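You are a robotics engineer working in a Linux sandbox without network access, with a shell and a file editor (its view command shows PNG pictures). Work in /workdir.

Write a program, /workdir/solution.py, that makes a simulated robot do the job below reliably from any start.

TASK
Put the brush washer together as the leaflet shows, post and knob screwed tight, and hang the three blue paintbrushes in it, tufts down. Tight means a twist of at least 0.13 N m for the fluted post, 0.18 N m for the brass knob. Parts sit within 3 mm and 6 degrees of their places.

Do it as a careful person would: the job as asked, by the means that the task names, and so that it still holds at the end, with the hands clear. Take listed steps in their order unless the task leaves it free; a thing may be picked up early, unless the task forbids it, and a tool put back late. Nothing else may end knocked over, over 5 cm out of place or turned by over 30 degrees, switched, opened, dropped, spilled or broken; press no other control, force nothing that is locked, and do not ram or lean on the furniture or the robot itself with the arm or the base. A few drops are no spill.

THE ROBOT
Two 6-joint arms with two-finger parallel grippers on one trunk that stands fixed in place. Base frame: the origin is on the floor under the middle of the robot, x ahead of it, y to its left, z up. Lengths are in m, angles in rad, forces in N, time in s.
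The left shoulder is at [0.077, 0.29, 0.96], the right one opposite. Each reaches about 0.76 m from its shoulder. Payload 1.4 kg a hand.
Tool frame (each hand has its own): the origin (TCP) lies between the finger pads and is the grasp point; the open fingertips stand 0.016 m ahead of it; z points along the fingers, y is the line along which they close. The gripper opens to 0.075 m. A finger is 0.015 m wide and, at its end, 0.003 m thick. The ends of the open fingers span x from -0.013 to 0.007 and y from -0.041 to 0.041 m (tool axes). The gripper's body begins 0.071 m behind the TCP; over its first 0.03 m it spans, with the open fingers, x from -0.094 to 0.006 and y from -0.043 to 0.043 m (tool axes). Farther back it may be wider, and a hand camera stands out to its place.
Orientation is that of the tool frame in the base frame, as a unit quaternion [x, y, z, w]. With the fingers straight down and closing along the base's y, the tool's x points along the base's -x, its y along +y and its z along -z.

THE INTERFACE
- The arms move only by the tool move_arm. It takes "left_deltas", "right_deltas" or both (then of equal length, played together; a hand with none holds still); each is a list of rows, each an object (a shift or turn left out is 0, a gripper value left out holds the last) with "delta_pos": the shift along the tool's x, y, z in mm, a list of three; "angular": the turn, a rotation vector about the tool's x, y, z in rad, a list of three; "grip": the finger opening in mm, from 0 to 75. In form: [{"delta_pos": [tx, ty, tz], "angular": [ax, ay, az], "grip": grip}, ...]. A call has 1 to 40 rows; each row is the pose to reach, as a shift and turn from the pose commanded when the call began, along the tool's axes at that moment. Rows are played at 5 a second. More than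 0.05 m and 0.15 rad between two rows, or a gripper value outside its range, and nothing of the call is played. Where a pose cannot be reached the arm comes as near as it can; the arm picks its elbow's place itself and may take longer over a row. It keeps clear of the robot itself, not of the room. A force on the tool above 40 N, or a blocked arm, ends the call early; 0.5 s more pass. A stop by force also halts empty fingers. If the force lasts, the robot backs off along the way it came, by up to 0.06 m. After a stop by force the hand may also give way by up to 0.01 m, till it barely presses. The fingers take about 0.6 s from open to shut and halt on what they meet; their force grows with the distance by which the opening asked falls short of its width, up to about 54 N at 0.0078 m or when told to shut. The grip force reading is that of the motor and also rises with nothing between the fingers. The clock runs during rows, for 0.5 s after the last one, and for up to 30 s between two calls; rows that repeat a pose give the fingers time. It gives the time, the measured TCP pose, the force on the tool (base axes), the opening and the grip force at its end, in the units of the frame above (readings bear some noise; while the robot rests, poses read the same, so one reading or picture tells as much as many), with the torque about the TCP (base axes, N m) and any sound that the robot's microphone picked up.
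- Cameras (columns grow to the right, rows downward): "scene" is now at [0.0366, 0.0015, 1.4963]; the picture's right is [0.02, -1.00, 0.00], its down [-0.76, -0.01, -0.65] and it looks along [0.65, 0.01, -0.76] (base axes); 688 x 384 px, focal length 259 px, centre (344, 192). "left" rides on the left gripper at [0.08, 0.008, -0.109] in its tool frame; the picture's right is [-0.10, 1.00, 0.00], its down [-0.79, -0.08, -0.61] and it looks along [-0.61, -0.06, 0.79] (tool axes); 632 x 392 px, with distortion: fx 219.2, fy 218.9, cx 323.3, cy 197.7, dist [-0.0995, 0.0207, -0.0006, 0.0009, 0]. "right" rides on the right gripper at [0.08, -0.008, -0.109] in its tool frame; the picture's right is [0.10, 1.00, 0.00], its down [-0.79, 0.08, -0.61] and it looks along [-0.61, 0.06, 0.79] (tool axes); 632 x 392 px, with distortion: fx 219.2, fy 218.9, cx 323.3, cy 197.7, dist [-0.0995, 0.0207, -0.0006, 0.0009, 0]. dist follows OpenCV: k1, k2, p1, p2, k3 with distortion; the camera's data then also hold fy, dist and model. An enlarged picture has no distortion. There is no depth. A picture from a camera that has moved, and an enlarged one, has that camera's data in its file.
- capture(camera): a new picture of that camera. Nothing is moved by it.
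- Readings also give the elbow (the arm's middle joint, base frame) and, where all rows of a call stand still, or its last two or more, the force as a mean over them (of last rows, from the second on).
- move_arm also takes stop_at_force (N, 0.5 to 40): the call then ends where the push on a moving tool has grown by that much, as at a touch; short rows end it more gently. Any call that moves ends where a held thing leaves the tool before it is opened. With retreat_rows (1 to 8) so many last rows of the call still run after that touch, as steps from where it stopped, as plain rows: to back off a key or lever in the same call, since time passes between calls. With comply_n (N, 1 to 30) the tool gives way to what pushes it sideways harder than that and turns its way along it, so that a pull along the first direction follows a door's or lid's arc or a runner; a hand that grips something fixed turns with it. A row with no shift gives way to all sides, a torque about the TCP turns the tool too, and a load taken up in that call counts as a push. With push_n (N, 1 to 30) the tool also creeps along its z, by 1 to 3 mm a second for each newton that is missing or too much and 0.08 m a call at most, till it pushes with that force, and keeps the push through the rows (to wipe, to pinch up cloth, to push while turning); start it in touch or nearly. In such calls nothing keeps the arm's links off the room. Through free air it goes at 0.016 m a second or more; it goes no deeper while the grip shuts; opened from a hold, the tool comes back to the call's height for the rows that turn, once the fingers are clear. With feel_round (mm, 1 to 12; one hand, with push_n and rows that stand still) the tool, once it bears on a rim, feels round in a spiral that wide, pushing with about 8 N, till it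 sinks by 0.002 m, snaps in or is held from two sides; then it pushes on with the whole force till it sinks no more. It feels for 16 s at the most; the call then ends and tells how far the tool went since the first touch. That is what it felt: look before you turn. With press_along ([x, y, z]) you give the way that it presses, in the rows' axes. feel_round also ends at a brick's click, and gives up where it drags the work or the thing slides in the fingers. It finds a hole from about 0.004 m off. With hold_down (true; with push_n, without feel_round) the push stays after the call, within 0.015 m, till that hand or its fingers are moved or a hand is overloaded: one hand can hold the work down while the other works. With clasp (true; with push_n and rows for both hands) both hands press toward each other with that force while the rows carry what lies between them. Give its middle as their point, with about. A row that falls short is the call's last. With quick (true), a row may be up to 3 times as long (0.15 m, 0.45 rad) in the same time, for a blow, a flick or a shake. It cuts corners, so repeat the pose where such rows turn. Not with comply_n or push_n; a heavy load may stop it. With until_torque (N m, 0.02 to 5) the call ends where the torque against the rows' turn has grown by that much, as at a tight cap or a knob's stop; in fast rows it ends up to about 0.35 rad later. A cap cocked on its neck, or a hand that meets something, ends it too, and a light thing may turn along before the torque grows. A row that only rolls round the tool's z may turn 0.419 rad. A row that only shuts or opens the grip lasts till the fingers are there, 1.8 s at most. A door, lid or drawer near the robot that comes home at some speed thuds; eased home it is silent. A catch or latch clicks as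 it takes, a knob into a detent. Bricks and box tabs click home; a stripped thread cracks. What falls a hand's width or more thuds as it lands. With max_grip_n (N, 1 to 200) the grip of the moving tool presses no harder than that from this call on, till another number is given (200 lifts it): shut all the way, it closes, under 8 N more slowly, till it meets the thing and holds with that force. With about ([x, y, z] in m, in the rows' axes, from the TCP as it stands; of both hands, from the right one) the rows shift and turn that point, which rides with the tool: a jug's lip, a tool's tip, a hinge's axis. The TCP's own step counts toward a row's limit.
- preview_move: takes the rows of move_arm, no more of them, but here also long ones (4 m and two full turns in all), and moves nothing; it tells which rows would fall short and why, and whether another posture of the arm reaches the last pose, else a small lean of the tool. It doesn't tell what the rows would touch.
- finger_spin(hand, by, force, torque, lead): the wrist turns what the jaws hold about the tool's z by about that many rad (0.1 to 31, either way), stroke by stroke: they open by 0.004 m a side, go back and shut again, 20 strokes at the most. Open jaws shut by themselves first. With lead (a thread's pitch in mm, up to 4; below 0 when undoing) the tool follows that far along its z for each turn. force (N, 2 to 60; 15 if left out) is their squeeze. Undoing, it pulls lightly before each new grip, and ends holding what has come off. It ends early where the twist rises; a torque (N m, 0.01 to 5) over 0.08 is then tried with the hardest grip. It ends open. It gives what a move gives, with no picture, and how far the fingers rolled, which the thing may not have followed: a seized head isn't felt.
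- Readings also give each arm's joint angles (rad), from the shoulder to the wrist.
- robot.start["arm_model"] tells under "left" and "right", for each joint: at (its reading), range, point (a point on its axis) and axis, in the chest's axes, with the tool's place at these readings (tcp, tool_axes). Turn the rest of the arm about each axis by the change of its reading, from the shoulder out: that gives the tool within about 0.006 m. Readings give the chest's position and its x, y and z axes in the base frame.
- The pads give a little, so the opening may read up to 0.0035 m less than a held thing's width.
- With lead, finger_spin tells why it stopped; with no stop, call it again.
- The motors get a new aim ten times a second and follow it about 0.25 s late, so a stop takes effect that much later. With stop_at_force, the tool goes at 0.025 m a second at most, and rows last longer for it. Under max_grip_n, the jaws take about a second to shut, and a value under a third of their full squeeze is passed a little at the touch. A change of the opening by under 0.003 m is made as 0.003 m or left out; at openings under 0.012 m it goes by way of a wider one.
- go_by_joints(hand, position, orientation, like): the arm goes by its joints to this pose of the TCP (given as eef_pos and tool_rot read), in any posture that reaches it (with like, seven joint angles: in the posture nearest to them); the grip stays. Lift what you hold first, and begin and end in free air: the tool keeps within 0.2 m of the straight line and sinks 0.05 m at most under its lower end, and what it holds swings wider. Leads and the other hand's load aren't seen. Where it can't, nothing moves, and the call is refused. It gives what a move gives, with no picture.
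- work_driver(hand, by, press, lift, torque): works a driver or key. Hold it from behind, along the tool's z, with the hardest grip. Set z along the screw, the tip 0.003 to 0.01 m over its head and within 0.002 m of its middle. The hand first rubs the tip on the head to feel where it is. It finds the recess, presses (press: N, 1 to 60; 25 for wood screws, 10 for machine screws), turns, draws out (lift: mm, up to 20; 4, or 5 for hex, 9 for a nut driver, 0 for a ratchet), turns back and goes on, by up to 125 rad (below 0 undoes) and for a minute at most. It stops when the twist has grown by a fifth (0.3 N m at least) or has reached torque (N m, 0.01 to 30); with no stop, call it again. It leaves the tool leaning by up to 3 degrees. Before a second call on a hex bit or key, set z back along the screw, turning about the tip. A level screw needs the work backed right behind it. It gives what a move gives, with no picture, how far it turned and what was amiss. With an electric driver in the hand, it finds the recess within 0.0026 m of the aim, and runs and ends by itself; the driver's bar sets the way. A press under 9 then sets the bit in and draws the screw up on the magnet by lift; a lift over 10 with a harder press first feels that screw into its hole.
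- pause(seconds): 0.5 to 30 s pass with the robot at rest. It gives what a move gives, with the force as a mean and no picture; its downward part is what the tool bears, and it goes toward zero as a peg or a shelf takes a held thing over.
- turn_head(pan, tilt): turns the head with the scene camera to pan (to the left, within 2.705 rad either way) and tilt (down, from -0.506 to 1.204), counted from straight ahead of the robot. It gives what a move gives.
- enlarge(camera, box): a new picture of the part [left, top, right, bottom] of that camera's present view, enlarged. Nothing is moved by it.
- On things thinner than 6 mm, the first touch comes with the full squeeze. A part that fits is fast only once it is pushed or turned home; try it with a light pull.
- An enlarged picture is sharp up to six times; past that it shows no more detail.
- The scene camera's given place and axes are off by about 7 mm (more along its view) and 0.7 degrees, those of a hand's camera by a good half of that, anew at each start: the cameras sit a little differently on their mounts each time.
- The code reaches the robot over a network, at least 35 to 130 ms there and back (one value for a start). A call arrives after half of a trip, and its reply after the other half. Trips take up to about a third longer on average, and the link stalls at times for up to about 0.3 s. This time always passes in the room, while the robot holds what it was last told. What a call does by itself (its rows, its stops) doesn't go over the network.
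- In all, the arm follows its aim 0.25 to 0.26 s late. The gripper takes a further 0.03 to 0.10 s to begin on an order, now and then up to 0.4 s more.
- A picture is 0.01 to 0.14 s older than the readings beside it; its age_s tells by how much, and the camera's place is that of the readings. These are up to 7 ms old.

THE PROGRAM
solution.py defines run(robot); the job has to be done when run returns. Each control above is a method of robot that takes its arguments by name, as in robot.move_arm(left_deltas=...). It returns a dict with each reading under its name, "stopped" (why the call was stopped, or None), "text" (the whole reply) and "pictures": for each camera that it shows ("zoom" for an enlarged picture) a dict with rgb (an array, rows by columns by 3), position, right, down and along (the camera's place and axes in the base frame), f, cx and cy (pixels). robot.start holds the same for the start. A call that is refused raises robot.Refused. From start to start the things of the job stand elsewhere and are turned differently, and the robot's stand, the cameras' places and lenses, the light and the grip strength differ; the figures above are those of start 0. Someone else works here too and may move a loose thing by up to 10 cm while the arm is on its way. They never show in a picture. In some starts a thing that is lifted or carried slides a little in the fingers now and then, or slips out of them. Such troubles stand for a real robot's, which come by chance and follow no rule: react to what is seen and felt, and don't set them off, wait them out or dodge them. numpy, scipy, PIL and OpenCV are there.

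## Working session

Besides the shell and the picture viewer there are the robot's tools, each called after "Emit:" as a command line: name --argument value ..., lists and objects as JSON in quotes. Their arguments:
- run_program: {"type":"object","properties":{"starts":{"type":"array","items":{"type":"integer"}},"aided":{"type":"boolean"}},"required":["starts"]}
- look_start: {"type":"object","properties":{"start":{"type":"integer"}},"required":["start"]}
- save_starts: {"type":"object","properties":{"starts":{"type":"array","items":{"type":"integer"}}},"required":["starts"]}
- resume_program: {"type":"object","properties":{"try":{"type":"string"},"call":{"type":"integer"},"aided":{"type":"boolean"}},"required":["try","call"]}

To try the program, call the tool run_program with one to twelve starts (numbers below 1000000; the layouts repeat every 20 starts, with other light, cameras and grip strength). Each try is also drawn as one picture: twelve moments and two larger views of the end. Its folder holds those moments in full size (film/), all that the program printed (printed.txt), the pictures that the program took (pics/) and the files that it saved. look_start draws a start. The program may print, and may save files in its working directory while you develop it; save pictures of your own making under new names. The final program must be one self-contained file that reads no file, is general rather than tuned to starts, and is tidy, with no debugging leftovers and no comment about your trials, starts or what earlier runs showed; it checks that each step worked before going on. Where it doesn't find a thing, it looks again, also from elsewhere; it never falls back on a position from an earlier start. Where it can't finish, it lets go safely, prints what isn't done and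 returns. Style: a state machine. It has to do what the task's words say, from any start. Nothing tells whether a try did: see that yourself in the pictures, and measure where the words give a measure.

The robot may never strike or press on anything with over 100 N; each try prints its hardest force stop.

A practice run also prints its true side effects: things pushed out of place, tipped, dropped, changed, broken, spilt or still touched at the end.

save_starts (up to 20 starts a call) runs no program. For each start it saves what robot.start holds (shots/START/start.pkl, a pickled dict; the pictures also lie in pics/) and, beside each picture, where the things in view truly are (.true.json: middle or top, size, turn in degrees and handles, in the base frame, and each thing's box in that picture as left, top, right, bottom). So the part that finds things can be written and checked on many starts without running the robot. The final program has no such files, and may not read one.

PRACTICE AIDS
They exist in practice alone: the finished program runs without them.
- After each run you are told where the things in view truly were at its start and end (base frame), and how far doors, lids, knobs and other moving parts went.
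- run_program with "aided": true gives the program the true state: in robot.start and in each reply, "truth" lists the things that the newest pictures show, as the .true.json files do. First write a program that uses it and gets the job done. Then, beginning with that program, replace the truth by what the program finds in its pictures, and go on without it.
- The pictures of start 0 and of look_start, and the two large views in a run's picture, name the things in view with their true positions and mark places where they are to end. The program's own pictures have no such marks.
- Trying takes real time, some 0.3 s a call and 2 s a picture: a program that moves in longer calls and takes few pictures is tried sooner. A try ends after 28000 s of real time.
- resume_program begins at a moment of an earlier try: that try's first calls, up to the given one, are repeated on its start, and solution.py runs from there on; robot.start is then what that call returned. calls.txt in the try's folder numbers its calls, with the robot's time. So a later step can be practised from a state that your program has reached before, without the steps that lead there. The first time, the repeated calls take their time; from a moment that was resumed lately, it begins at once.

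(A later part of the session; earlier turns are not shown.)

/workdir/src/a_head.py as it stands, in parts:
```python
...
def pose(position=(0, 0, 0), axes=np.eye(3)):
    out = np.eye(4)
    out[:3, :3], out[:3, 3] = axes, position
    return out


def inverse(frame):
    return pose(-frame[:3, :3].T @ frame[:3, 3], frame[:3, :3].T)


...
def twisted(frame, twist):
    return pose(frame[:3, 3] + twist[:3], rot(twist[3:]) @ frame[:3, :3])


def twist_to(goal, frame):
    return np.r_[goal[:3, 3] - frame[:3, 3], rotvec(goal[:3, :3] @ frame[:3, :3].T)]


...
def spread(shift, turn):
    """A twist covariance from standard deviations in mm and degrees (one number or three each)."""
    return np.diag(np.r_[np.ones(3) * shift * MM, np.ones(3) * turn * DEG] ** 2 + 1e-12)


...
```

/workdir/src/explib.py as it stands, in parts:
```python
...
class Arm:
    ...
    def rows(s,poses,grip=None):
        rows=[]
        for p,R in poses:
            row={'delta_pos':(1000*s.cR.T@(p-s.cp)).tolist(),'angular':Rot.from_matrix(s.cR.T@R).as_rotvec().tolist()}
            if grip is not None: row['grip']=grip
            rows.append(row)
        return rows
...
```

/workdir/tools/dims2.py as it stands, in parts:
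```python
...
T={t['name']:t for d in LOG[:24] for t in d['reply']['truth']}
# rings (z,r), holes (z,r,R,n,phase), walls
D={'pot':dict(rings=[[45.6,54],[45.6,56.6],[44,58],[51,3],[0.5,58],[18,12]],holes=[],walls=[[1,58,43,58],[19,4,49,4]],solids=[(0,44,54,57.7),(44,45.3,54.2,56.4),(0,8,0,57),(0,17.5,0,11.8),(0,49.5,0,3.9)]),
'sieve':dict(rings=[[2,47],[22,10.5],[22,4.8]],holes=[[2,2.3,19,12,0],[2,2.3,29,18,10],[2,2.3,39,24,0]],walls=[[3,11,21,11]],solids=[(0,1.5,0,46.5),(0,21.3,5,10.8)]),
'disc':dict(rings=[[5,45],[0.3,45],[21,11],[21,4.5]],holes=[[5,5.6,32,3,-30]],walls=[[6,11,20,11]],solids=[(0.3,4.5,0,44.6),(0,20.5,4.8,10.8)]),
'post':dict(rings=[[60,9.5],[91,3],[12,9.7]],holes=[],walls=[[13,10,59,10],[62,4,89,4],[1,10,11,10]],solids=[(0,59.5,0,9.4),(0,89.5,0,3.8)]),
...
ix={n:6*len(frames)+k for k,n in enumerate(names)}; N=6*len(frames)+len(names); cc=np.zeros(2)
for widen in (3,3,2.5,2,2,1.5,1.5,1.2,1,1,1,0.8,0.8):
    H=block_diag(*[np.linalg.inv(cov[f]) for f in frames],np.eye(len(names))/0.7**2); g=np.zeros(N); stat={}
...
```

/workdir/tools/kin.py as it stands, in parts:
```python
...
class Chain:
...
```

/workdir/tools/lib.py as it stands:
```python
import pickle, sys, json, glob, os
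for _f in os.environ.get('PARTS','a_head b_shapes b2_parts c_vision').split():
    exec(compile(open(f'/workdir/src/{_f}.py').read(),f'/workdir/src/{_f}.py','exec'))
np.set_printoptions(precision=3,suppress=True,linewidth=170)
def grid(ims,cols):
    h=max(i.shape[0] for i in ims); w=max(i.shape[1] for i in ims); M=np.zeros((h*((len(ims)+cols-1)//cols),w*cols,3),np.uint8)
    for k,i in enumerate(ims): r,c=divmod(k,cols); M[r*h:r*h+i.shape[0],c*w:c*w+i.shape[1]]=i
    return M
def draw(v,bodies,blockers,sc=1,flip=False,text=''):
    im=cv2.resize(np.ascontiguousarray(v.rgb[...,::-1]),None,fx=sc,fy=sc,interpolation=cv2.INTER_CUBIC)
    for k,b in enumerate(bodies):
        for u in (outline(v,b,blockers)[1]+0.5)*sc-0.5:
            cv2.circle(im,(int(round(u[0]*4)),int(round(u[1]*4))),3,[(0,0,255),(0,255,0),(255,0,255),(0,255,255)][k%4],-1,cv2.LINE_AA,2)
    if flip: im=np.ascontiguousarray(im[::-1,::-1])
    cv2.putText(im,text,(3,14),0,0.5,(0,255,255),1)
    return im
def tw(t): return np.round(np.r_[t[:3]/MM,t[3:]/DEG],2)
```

View /workdir/v/a.png

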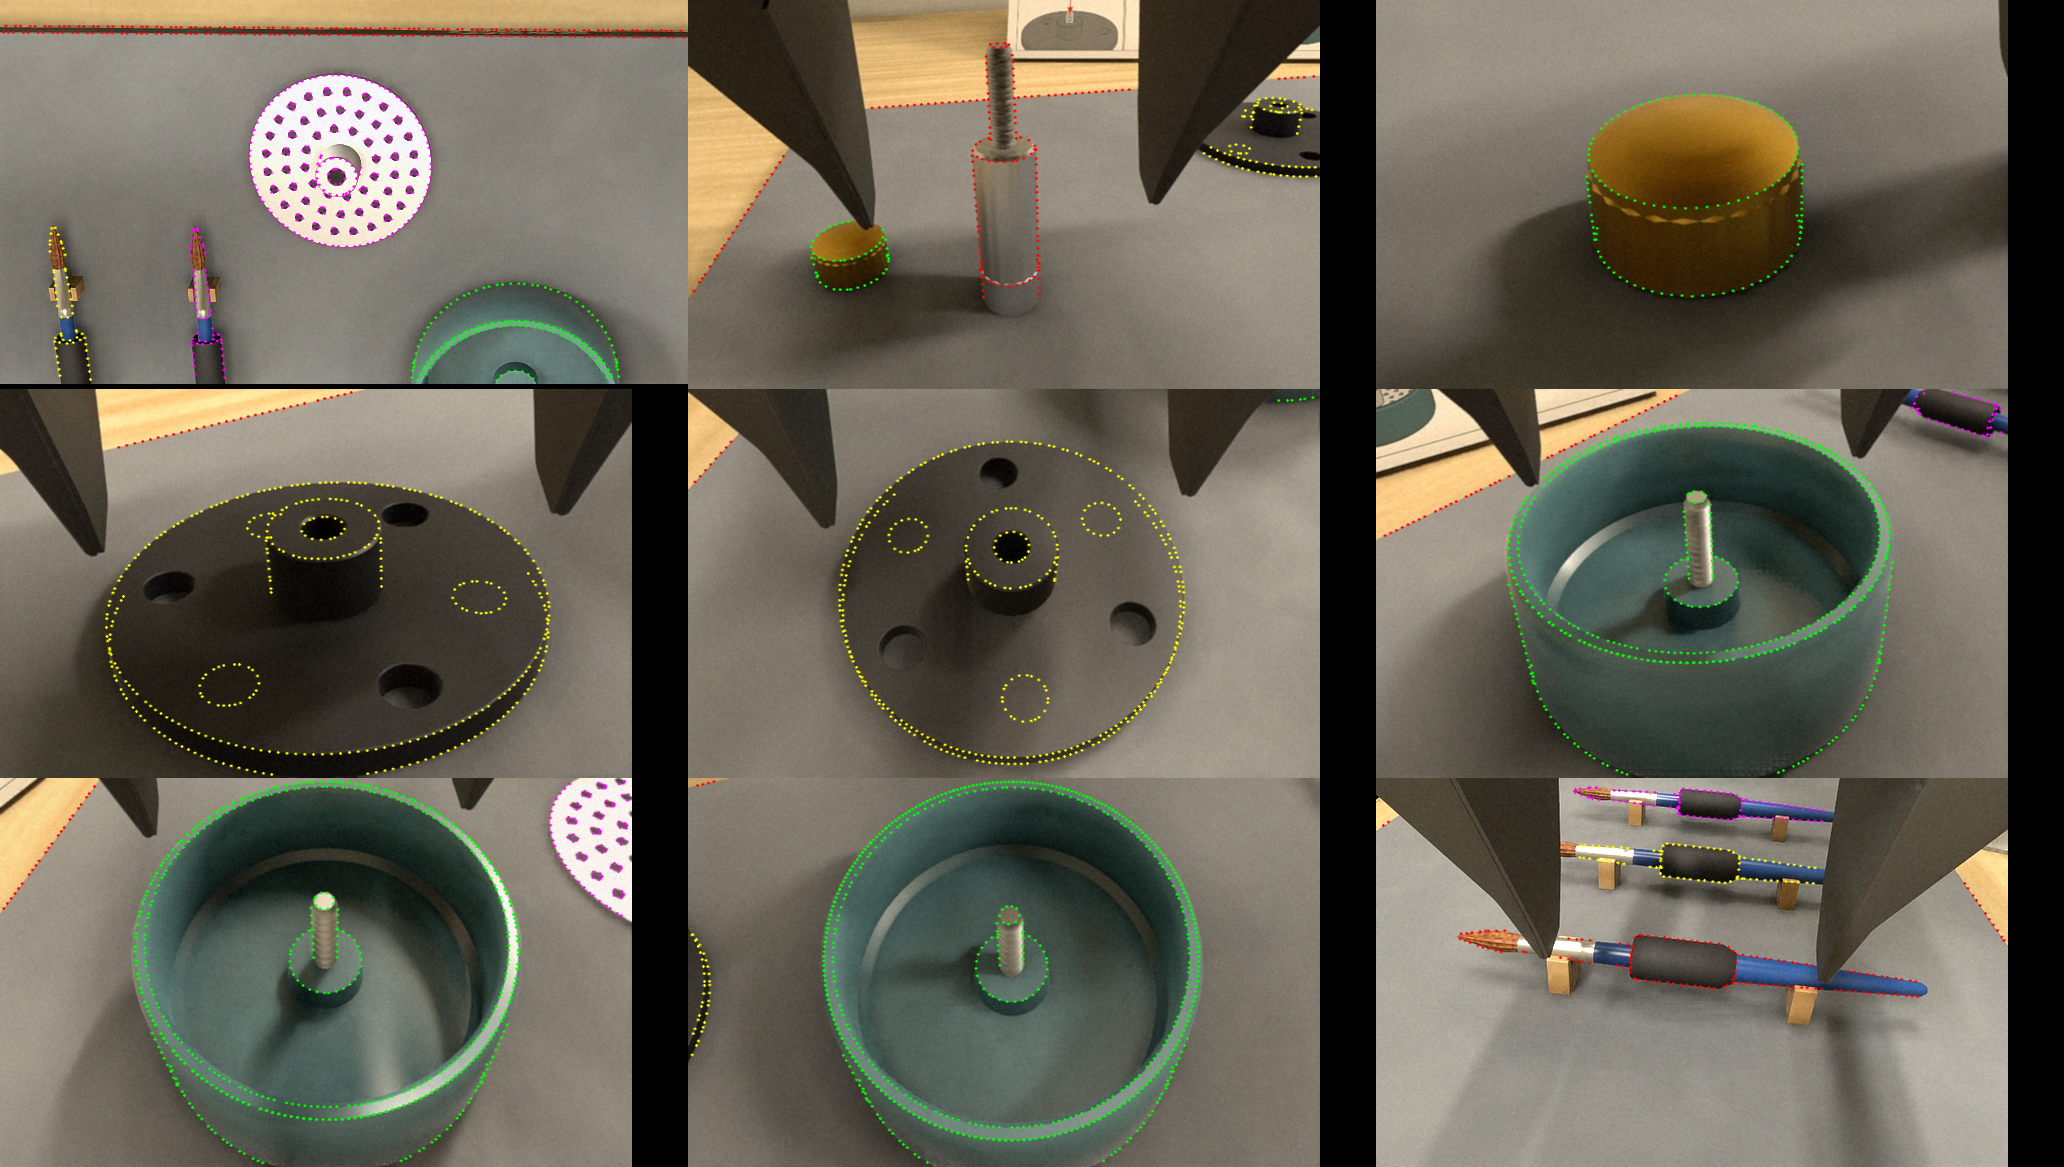

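```bash
cd /workdir; sed -i 's/holes=\[\[5,5.6,32,3,-30\]\]/holes=[[6,5.7,34,3,30]]/; s/rings=\[\[45.6,54\],\[45.6,56.6\],\[44,58\],\[51,3\],\[0.5,58\],\[18,12\]\]/rings=[[46,54],[46,56.6],[44.5,58],[51,3],[2,58],[18,12],[12,53],[9,13]]/; s/rings=\[\[2,47\],\[22,10.5\],\[22,4.8\]\],holes=\[\[2,2.3,19,12,0\],\[2,2.3,29,18,10\],\[2,2.3,39,24,0\]\]/rings=[[3,47.8],[23,10.3],[23,4.35],[0.5,48]],holes=[[3,2,19,12,0],[3,2,29,18,10],[3,2,39,24,0]]/; s/(0,1.5,0,46.5),(0,21.3,5,10.8)/(0.5,2.8,0,47.7),(0,22.5,4.5,10.8)/; s/rings=\[\[5,45\],\[0.3,45\],\[21,11\]/rings=[[6,46],[0.7,46],[21,11.5]/; s/(0.3,4.5,0,44.6),(0,20.5,4.8,10.8)/(1,5.7,0,45.8),(0,20.7,4.6,11.4)/; s/for widen in (3,3,2.5,2,2,/for widen in (2,/' tools/dims2.py; python3 tools/dims2.py; cat > tools/kinerr.py <<'EOF'
exec(open('tools/lib.py').read())
sys.path.insert(0,'tools'); from kin import Chain
st=pickle.load(open('shots/2/start.pkl','rb')); C=pickle.load(open('v/cal2.pkl','rb'))
for side in ('left','right'):
    ch=Chain(st['arm_model'][side]); rows=[]
    Ms=[c[5] for c in C if c[0]==side]; M=twisted(Ms[0],np.median([twist_to(m,Ms[0]) for m in Ms],0))
    for s,a,camw,cam0,cov,_ in C:
        if s!=side: continue
        tool=pose(a['p'],a['R']); true=camw@inverse(M); e=twist_to(true,tool)
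        p,R,P,A=ch.fk(a['q'],True); J=np.vstack([np.cross(A,p-P).T,A.T])
        ms=[(P[1]*.5+P[2]*.5,1.3,1),(P[2]*.5+P[3]*.5,0.9,2),(P[4],0.45,3),(P[5],0.35,4),(p-R@[0.045,0,0.09],0.7,5)]
        tau=np.array([sum(A[j]@np.cross(c-P[j],-9.8*m*Z) for c,m,k in ms if k>=j) for j in range(6)])
        rows.append((e,J,block_diag(R,R),tau,cov,a))
    for name,fn in (('none',lambda r:np.zeros((6,1))),('tool',lambda r:r[2]),('joints',lambda r:r[1]),('joints+tool',lambda r:np.c_[r[1],r[2]]),('j+t+sag',lambda r:np.c_[r[1],r[2],(r[1]*r[3])[:,1:]/3]),('j+t+sag+base',lambda r:np.c_[r[1],r[2],(r[1]*r[3])[:,1:]/3,np.eye(6)])):
        H=0;g=0
        for r in rows:
            A=fn(r); W=np.linalg.inv(r[4]+spread(0.5,0.1)); H=H+A.T@W@A; g=g+A.T@W@r[0]
        x=np.linalg.solve(H+np.eye(len(g))/0.03**2,g); res=np.array([tw(r[0]-fn(r)@x) for r in rows])
        print(side,name,np.sqrt(np.mean(res**2,0)),'\n     ',np.round(x/DEG,2))
    if side=='right':
      for r,e in zip(rows,res): print(tw(r[0]),e,np.round(r[5]['q'],2))
EOF
python3 tools/kinerr.py
```

```text
pot
    rings [([46.67, 53.86], 0.53), ([46.67, 56.53], 0.48), ([45.09, 57.82], 0.15), ([51.78, 2.96], 0.6), ([2.21, 57.63], 0.21), ([18.67, 12.03], 0.62), ([12.73, 52.49], 0.57), ([9.8, 12.96], 0.51)]
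    holes []
    walls [([1.0, 58.06, 43.0, 58.08], 0.44), ([19.0, 3.94, 49.0, 4.07], 0.47)]
sieve
    rings [([3.16, 47.79], 0.86), ([23.04, 10.28], 0.43), ([23.05, 4.34], 0.58), ([3.16, 47.79], 0.86)]
    holes [([3.14, 1.95, 19.02, 12.0, 0.0], 0.78), ([3.13, 1.96, 29.03, 18.0, 10.0], 0.81), ([3.16, 1.98, 39.05, 24.0, 0.0], 0.79)]
    walls [([3.0, 10.67, 21.0, 11.42], 0.53)]
disc
    rings [([6.06, 46.02], 0.63), ([0.74, 46.0], 0.65), ([21.28, 11.45], 0.35), ([21.03, 4.42], 0.59)]
    holes [([6.18, 5.63, 34.11, 3.0, 30.0], 0.46)]
    walls [([6.0, 11.0, 20.0, 11.0], 0.0)]
post
    rings [([59.13, 9.64], 0.49), ([91.3, 2.87], 0.32), ([13.73, 10.24], 0.35)]
    holes []
    walls [([13.0, 9.91, 59.0, 9.94], 0.44), ([62.0, 3.94, 89.0, 3.74], 0.33), ([1.0, 9.97, 11.0, 10.05], 0.37)]
knob
    rings [([0.89, 13.63], 0.41), ([14.02, 13.48], 0.56)]
    holes []
    walls [([1.0, 13.76, 12.0, 14.0], 0.42)]
brush
    rings [([23.94, 3.13], 0.47), ([52.16, 3.92], 0.44), ([66.08, 7.32], 0.63), ([103.13, 5.25], 0.57), ([65.74, 4.56], 0.42)]
    holes []
    walls [([1.0, 0.82, 10.0, 2.92], 0.67), ([10.0, 2.93, 18.0, 3.97], 0.74), ([25.0, 2.95, 51.0, 4.06], 0.3), ([53.0, 3.73, 65.0, 4.15], 0.44), ([67.0, 7.96, 98.0, 7.97], 0.83), ([99.5, 7.24, 103.5, 5.24], 0.82), ([105.0, 5.03, 169.0, 2.54], 0.56)]
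[0.04  0.038]
pot [420.   5. 742.] [0. 0. 1.]
sieve [292.86 -88.21 742.01] [0. 0. 1.]
sieve [286.29  -8.42 741.99] [0. 0. 1.]
disc [451.22 155.35 742.  ] [0.001 0.    1.   ]
post [340.   315.65 742.  ] [0. 0. 1.]
knob [365.92 375.68 742.  ] [0. 0. 1.]
brush [ 323.92 -165.19  758.31] [1.    0.001 0.005]
brush [ 323.94 -240.27  758.17] [1.    0.001 0.007]
brush [ 323.93 -315.22  758.41] [1.    0.    0.004]
left none [1.058 0.943 1.109 0.317 0.6   0.371] 
      [0.]
left tool [0.905 0.709 0.975 0.282 0.249 0.138] 
      [-0.    0.05 -0.04 -0.35 -0.34  0.43]
left joints [0.95  0.776 0.988 0.331 0.261 0.134] 
      [ 0.05 -0.22  0.13 -0.15  0.35 -0.37]
left joints+tool [0.988 0.651 1.01  0.229 0.183 0.146] 
      [ 0.07  0.27 -0.09  0.08  0.39 -0.18 -0.02  0.01 -0.1  -0.04 -0.59  0.18]
left j+t+sag [0.849 0.631 0.963 0.231 0.162 0.144] 
      [ 0.06  0.07 -0.9  -0.07  0.43 -0.19 -0.03  0.   -0.1   0.01 -0.57  0.19  0.05  0.54  0.67 -0.53 -0.05]
left j+t+sag+base [0.762 0.6   1.046 0.092 0.134 0.106] 
      [-0.14 -0.04 -0.79  0.19  0.02 -0.15 -0.01  0.02 -0.03  0.19 -0.52  0.15  0.07  0.47  1.28  2.   -0.01  0.07 -0.07  0.06  0.32 -0.65 -0.18]
right none [1.525 9.064 3.28  1.991 4.671 0.622] 
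      [0.]
right tool [2.981 4.902 1.931 2.087 1.388 0.485] 
      [-0.38  0.18 -0.17  3.67 -2.06 -0.08]
right joints [2.959 4.325 2.148 0.282 0.34  0.175] 
      [ 2.37 -2.04  2.01 -3.45  3.87  2.37]
right joints+tool [2.699 3.805 1.526 0.262 0.292 0.17 ] 
      [ 2.   -1.03  3.35 -5.54  3.56  0.99 -0.02  0.18 -0.69  0.37 -0.16  0.99]
right j+t+sag [2.532 3.822 0.915 0.283 0.286 0.167] 
      [ 1.98 -2.47  4.37 -5.31  3.47  0.99 -0.04  0.16 -0.54  0.42 -0.01  0.98  0.41 -0.67  0.97  1.64 -0.03]
right j+t+sag+base [0.593 0.581 0.927 0.088 0.135 0.143] 
      [ 0.79 -0.4  -0.46 -2.94  3.65  0.49 -0.04  0.02 -0.1  -0.1   0.01  0.49  0.13  0.33  0.07  1.96 -0.02 -0.69  0.32  0.1   0.13 -0.67  0.1 ]
[-2.04 -3.36  1.45 -4.22 -2.13  0.29] [ 0.19 -0.03  0.16  0.02  0.16 -0.1 ] [-0.22  0.55  0.    1.86  0.82  1.15 -1.8 ]
[ 1.77  1.62  1.35 -2.93 -3.98 -0.27] [ 0.25 -0.84  0.67  0.01  0.1  -0.16] [0.15 0.64 0.   1.68 0.82 1.57 0.15]
[ 1.39  5.52  5.9  -2.03 -4.6  -0.19] [ 0.13 -0.79  0.78  0.02  0.12 -0.08] [ 0.41  0.59  0.    1.76  0.79  1.57 -1.15]
[ 0.17  2.12  3.17 -3.24 -3.49 -0.4 ] [-0.19  0.71  0.8  -0.14  0.03  0.26] [ 0.08  0.39  0.    1.38  1.21  1.36 -0.47]
[ 2.51  5.69  1.95 -1.69 -4.84 -0.14] [ 0.58 -0.9   0.1   0.02  0.07 -0.06] [0.45 0.41 0.   1.69 1.05 1.66 0.06]
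[ 0.89  8.72  3.9  -0.94 -5.12 -0.63] [ 0.39 -0.93  0.55 -0.05 -0.1  -0.25] [ 0.66  0.49  0.    1.45  1.11  1.59 -0.42]
[ 1.1   2.58  2.36 -2.9  -4.13 -0.04] [-0.12  0.62 -0.33  0.06 -0.09  0.09] [ 0.16  0.27  0.    1.77  1.09  1.51 -0.56]
[-0.52 11.52  2.46  0.48 -5.29 -0.91] [-0.38 -0.03 -1.84  0.11 -0.28 -0.12] [ 0.94  0.06  0.    1.87  1.01  1.43 -0.58]
[ 1.25  5.82  1.89 -1.83 -4.64 -0.53] [-0.26  0.27  0.5   0.06 -0.08  0.12] [0.4  0.35 0.   1.56 1.08 1.48 0.26]
[-2.03 13.96  1.47  0.21 -5.19 -0.68] [-1.05  0.78 -1.29 -0.2  -0.16 -0.  ] [0.92 0.6  0.   1.06 1.31 1.64 0.24]
[ 0.17 10.82  5.06 -0.14 -4.97 -1.09] [-0.14  0.79 -0.35 -0.09 -0.03 -0.01] [0.76 0.09 0.   1.84 0.92 1.63 0.03]
[ 1.41  7.17  2.9  -1.56 -5.13  0.29] [-0.29  0.25 -0.16  0.17 -0.19  0.15] [ 0.47  0.37  0.    1.71  1.13  1.64 -0.58]
[ 0.8  -0.    4.19 -2.86 -3.77 -0.83] [ 0.51 -0.16 -0.3   0.01 -0.03  0.18] [ 0.07 -0.08  0.    1.89  1.06  1.48 -0.2 ]
[ 1.32 10.06  1.72 -0.43 -5.15 -0.49] [ 0.79 -0.59 -0.2   0.02 -0.04 -0.07] [0.75 0.51 0.   1.56 0.98 1.58 0.09]
[-0.66 11.93  4.83  0.96 -4.85 -1.05] [-0.63 -0.28 -0.09  0.04  0.08  0.01] [ 0.98 -0.12  0.    2.04  0.92  1.6   0.17]
[ 0.51  4.74  5.91 -2.07 -4.52 -0.6 ] [-0.75  0.37  1.23  0.05 -0.07  0.23] [0.27 0.31 0.   1.56 1.04 1.74 0.37]
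[-2.83 14.22  1.73  0.8  -5.19 -0.93] [-0.45  0.21 -1.73 -0.02 -0.29 -0.2 ] [ 1.06  0.54  0.    1.24  1.18  1.49 -0.46]
[-1.17 13.77  1.86  1.   -5.11 -0.68] [-0.7   0.38 -1.01 -0.06 -0.05 -0.13] [ 1.08 -0.    0.    1.89  1.12  1.5  -0.14]
[-2.49 14.47  0.19  0.93 -5.38  0.11] [-1.44  0.61 -1.75  0.14 -0.15  0.07] [ 1.03  0.39  0.    1.49  1.3   1.6  -0.32]
```

```bash
cd /workdir && ls -la . src tools runs && cat src/a_head.py src/b_shapes.py src/b2_parts.py
```

```text
.:
total 44
drwxr-xr-x  9 agent agent 4096 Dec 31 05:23 .
drwxr-xr-x 22 root  root  4096 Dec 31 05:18 ..
drwxr-xr-x  2 agent agent 4096 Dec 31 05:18 pics
drwxr-xr-x  5 agent agent 4096 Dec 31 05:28 runs
drwxr-xr-x 22 agent agent 4096 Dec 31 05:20 shots
-rw-r--r--  1 agent agent 6305 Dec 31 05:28 solution.py
drwxr-xr-x  2 agent agent 4096 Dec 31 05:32 src
drwxr-xr-x  3 agent agent 4096 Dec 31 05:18 start0
drwxr-xr-x  2 agent agent 4096 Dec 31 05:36 tools
drwxr-xr-x  2 agent agent 4096 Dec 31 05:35 v

runs:
total 20
drwxr-xr-x 5 agent agent 4096 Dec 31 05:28 .
drwxr-xr-x 9 agent agent 4096 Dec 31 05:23 ..
drwxr-xr-x 4 agent agent 4096 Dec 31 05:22 002_start0
drwxr-xr-x 4 agent agent 4096 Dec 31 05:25 003_start7
drwxr-xr-x 4 agent agent 4096 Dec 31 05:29 004_start2

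src:
total 48
drwxr-xr-x 2 agent agent  4096 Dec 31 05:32 .
drwxr-xr-x 9 agent agent  4096 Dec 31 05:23 ..
-rw-r--r-- 1 agent agent  2179 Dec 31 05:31 a_head.py
-rw-r--r-- 1 agent agent  1804 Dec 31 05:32 b2_parts.py
-rw-r--r-- 1 agent agent  4300 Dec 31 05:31 b_shapes.py
-rw-r--r-- 1 agent agent 11382 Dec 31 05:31 c_vision.py
-rw-r--r-- 1 agent agent  2072 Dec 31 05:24 e1.py
-rw-r--r-- 1 agent agent  2636 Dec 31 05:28 e2.py
-rw-r--r-- 1 agent agent  3669 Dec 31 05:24 explib.py

tools:
total 76
drwxr-xr-x 2 agent agent 4096 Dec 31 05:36 .
drwxr-xr-x 9 agent agent 4096 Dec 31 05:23 ..
-rw-r--r-- 1 agent agent 1029 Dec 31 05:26 cal0.py
-rw-r--r-- 1 agent agent  901 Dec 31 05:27 cal1.py
-rw-r--r-- 1 agent agent 2658 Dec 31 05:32 dims.py
-rw-r--r-- 1 agent agent 1163 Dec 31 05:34 dims1.py
-rw-r--r-- 1 agent agent 6561 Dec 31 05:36 dims2.py
-rw-r--r-- 1 agent agent  941 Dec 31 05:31 fing.py
-rw-r--r-- 1 agent agent 1750 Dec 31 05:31 fing2.py
-rw-r--r-- 1 agent agent  900 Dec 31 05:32 fing3.py
-rw-r--r-- 1 agent agent 2405 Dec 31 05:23 kin.py
-rw-r--r-- 1 agent agent 1513 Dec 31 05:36 kinerr.py
-rw-r--r-- 1 agent agent 1075 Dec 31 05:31 lib.py
-rw-r--r-- 1 agent agent  701 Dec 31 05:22 mont.py
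-rw-r--r-- 1 agent agent  731 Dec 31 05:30 show.py
-rw-r--r-- 1 agent agent  607 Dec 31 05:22 truths.py
-rw-r--r-- 1 agent agent 5385 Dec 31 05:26 vis0.py
import itertools

import cv2
import numpy as np
from scipy.linalg import block_diag
from scipy.spatial import ConvexHull
from scipy.spatial.transform import Rotation

MM = 0.001
DEG = np.pi / 180
X, Y, Z = np.eye(3)


# ---------------------------------------------------------------------------------------------
# Poses (4 x 4 matrices) and twists (shift and rotation vector about a pose's own origin)
# ---------------------------------------------------------------------------------------------

def rot(vector):
    return cv2.Rodrigues(np.asarray(vector, float))[0]


def rotvec(matrix):
    return Rotation.from_matrix(matrix).as_rotvec()


def pose(position=(0, 0, 0), axes=np.eye(3)):
    out = np.eye(4)
    out[:3, :3], out[:3, 3] = axes, position
    return out


def inverse(frame):
    return pose(-frame[:3, :3].T @ frame[:3, 3], frame[:3, :3].T)


def carry(frame, points):
    return np.asarray(points, float) @ frame[:3, :3].T + frame[:3, 3]


def shifted(frame, shift):
    return pose(frame[:3, 3] + shift, frame[:3, :3])


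def twisted(frame, twist):
    return pose(frame[:3, 3] + twist[:3], rot(twist[3:]) @ frame[:3, :3])


def twist_to(goal, frame):
    return np.r_[goal[:3, 3] - frame[:3, 3], rotvec(goal[:3, :3] @ frame[:3, :3].T)]


def swung(frame, point, vector):
    """The pose turned by a rotation vector about a point."""
    return pose(point, rot(vector)) @ shifted(frame, -np.asarray(point))


def norm(vector):
    return np.linalg.norm(vector, axis=-1)


def unit(vector):
    return vector / (norm(vector)[..., None] + 1e-12)


def turn_between(start, end):
    """The shortest rotation vector that takes one direction to another."""
    axis = np.cross(start, end)
    return unit(axis) * np.arctan2(norm(axis), start @ end)


def slant(frame):
    """The angle between a pose's z and the vertical."""
    return np.arccos(np.clip(frame[2, 2], -1, 1))


def spread(shift, turn):
    """A twist covariance from standard deviations in mm and degrees (one number or three each)."""
    return np.diag(np.r_[np.ones(3) * shift * MM, np.ones(3) * turn * DEG] ** 2 + 1e-12)


def cross_matrix(vector):
    return np.cross(np.eye(3), vector)


# ---------------------------------------------------------------------------------------------
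# Shapes (sizes in mm)
# ---------------------------------------------------------------------------------------------

class Lathed:
    """A shape that is round about its z.

    rings:  circular edges (z, radius) or (z, radius, x, y)
    walls:  cones (z0, radius0, z1, radius1) whose two side lines show
    solids: tubes (z0, z1, inner radius, outer radius) that hide what lies behind them
    """

    def __init__(self, rings, walls, solids, tolerance=0.15):
        self.walls, self.solids = np.array(walls) * MM, np.array(solids) * MM
        self.tolerance = tolerance * MM
        self.height, self.radius = self.solids[:, 1].max(), self.solids[:, 3].max()
        self.rings = []
        for z, radius, *middle in rings:
            angles = np.linspace(0, 2 * np.pi, int(12 + 4 * radius), endpoint=False)
            out = np.c_[np.cos(angles), np.sin(angles), 0 * angles]
            self.rings.append(((radius * out + [*(middle or (0, 0)), z]) * MM, np.cross(Z, out)))

    def edges(self, eye):
        """Points, tangents and edge numbers of the outline as seen from a point."""
        curves = list(self.rings)
        for (z0, r0, z1, r1), side in itertools.product(self.walls, (-1, 1)):
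            cosine = (r0 + (r1 - r0) * (eye[2] - z0) / (z1 - z0)) / max(norm(eye[:2]), 1e-6)
            if abs(cosine) < 0.95:
                angle = np.arctan2(eye[1], eye[0]) + side * np.arccos(cosine)
                out = np.array([np.cos(angle), np.sin(angle), 0])
                curves.append(segment(r0 * out + z0 * Z, r1 * out + z1 * Z, MM))
        return joined(curves)

    def hides(self, points, eye, own):
        """Which points are hidden from the eye; the shape's own edges get the benefit of doubt."""
        margin = -0.3 * MM if own else 0.6 * MM
        rays = eye - points
        rise = np.where(np.abs(rays[:, 2]) < 1e-9, 1e-9, rays[:, 2])
        closest = -(points[:, :2] * rays[:, :2]).sum(1) / (norm(rays[:, :2]) ** 2 + 1e-12)
        hidden = np.zeros(len(points), bool)
        for z0, z1, inner, outer in self.solids:
            ends = np.sort([(z0 - margin - points[:, 2]) / rise, (z1 + margin - points[:, 2]) / rise], 0)
            enter, leave = np.clip(ends, 0, 1)
            radii = norm(points[:, :2] + np.array([enter, leave, np.clip(closest, enter, leave)])[..., None]
                         * rays[:, :2])
            hidden |= (leave > enter) & (radii.min(0) < outer + margin) & (radii.max(0) > inner - margin)
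        return hidden


class Faceted:
    """A shape with straight edges (pairs of points) and convex blocks (lists of corners)."""

    def __init__(self, lines, blocks, step, tolerance=0.15, margin=1.0):
        self.tolerance, self.margin = tolerance * MM, margin * MM
        self.lines = [segment(*np.array(line) * MM, step * MM) for line in lines]
        self.blocks = [ConvexHull(np.array(block) * MM).equations for block in blocks]

    def edges(self, eye):
        return joined(self.lines)

    def hides(self, points, eye, own):
        hidden = np.zeros(len(points), bool)
        for planes in self.blocks:
            outside = points @ planes[:, :3].T + planes[:, 3] - (-0.3 * MM if own else self.margin)
            rate = (eye - points) @ planes[:, :3].T
            crossing = -outside / np.where(np.abs(rate) < 1e-12, 1e-12, rate)
            enter = np.where(rate < 0, crossing, 0).max(1).clip(0, None)
            hidden |= enter < np.where(rate >= 0, crossing, 1).min(1).clip(None, 1)
        return hidden


def segment(start, end, step):
    count = max(3, int(norm(end - start) / step))
    shares = (np.arange(count)[:, None] + 0.5) / count
    return start + shares * (end - start), np.tile(unit(end - start), (count, 1))


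def joined(curves):
    labels = [np.full(len(points), k) for k, (points, _) in enumerate(curves)]
    return (*map(np.vstack, zip(*curves)), np.concatenate(labels))


def around(radius, count, phase=0.0):
    angles = phase + 2 * np.pi * np.arange(count) / count
    return np.c_[radius * np.cos(angles), radius * np.sin(angles)]


def box(xs, ys, zs):
    return list(itertools.product(xs, ys, zs))


def loop(corners):
    return list(zip(corners, corners[1:] + corners[:1]))


BOARD_CORNERS = [(165, 430), (165, -430), (-165, -430), (-165, 430)]
BOARD = Faceted(loop([(x, y, 0) for x, y in BOARD_CORNERS]) + loop([(x, y, -12) for x, y in BOARD_CORNERS]),
                [box((-165, 165), (-430, 430), (-12, 0))], step=2.5, tolerance=0.2, margin=-5)
POT = Lathed(rings=[(46, 52.5), (44.5, 56.5), (51, 3), (0, 56.5)], walls=[(1, 56.5, 44, 56.5), (17, 4, 49, 4)],
             solids=[(0, 46, 52.5, 56.5), (0, 6, 0, 56.5), (0, 16, 0, 12.5), (0, 50, 0, 4)])
SIEVE = Lathed(rings=[(2, 47), (23, 10.5), (23, 4.5)], walls=[(3, 10.5, 22, 10.5)], solids=[(0, 2, 0, 47), (0, 23, 4.5, 10.5)])
DISC = Lathed(rings=[(5, 44.5), (0, 44.5), (21, 11), (21, 4.5)] + [(5, 5.5, x, y) for x, y in around(32.5, 3, np.pi / 2)], walls=[(6, 11, 20, 11)], solids=[(0, 5, 0, 44.5), (0, 21, 4.5, 11)])
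POST = Lathed(rings=[(62, 10), (91, 3)], walls=[(13, 10, 61, 10), (63, 4, 89, 4)], solids=[(0, 62, 0, 10), (0, 90, 0, 4)])
KNOB = Lathed(rings=[(0, 14), (14, 13.5)], walls=[(1, 14, 13, 14)], solids=[(0, 14, 0, 14)])


def finger_shape(side):
    """One finger, about the middle of its pad, in tool axes."""
    lines = [((6.52, 21, -43.5), (6.97, 7.56, -13)), ((6.97, 7.56, -13), (7.35, 2.45, 13)),
             ((6.76, 2.4, 14), (6.76, 0.4, 14)), ((5.1, 0, 14.5), (-6.8, 0, 14.7)),
             ((-6.8, 0, 14.7), (-32.4, 0.7, -19))]
    waist = box((7, -28), (0, 7.6), [-13])
    blocks = [box((7.3, -6.8), (0, 2.4), [14.6]) + waist, waist + box((6.5, -62), (0, 25), [-50]),
              box((6.5, -94), (0, 27), (-45, -70))]
    return Faceted(np.array(lines) * [1, side, 1], np.array(blocks) * [1, side, 1], step=0.5, tolerance=0.1)


FINGERS = {side: finger_shape(side) for side in (-1, 1)}
PALM = Faceted([], [box((-94, 8), (-48, 48), (-59, -101)), box((-78, -12), (-33, 33), (-100, -280))], step=1)
```

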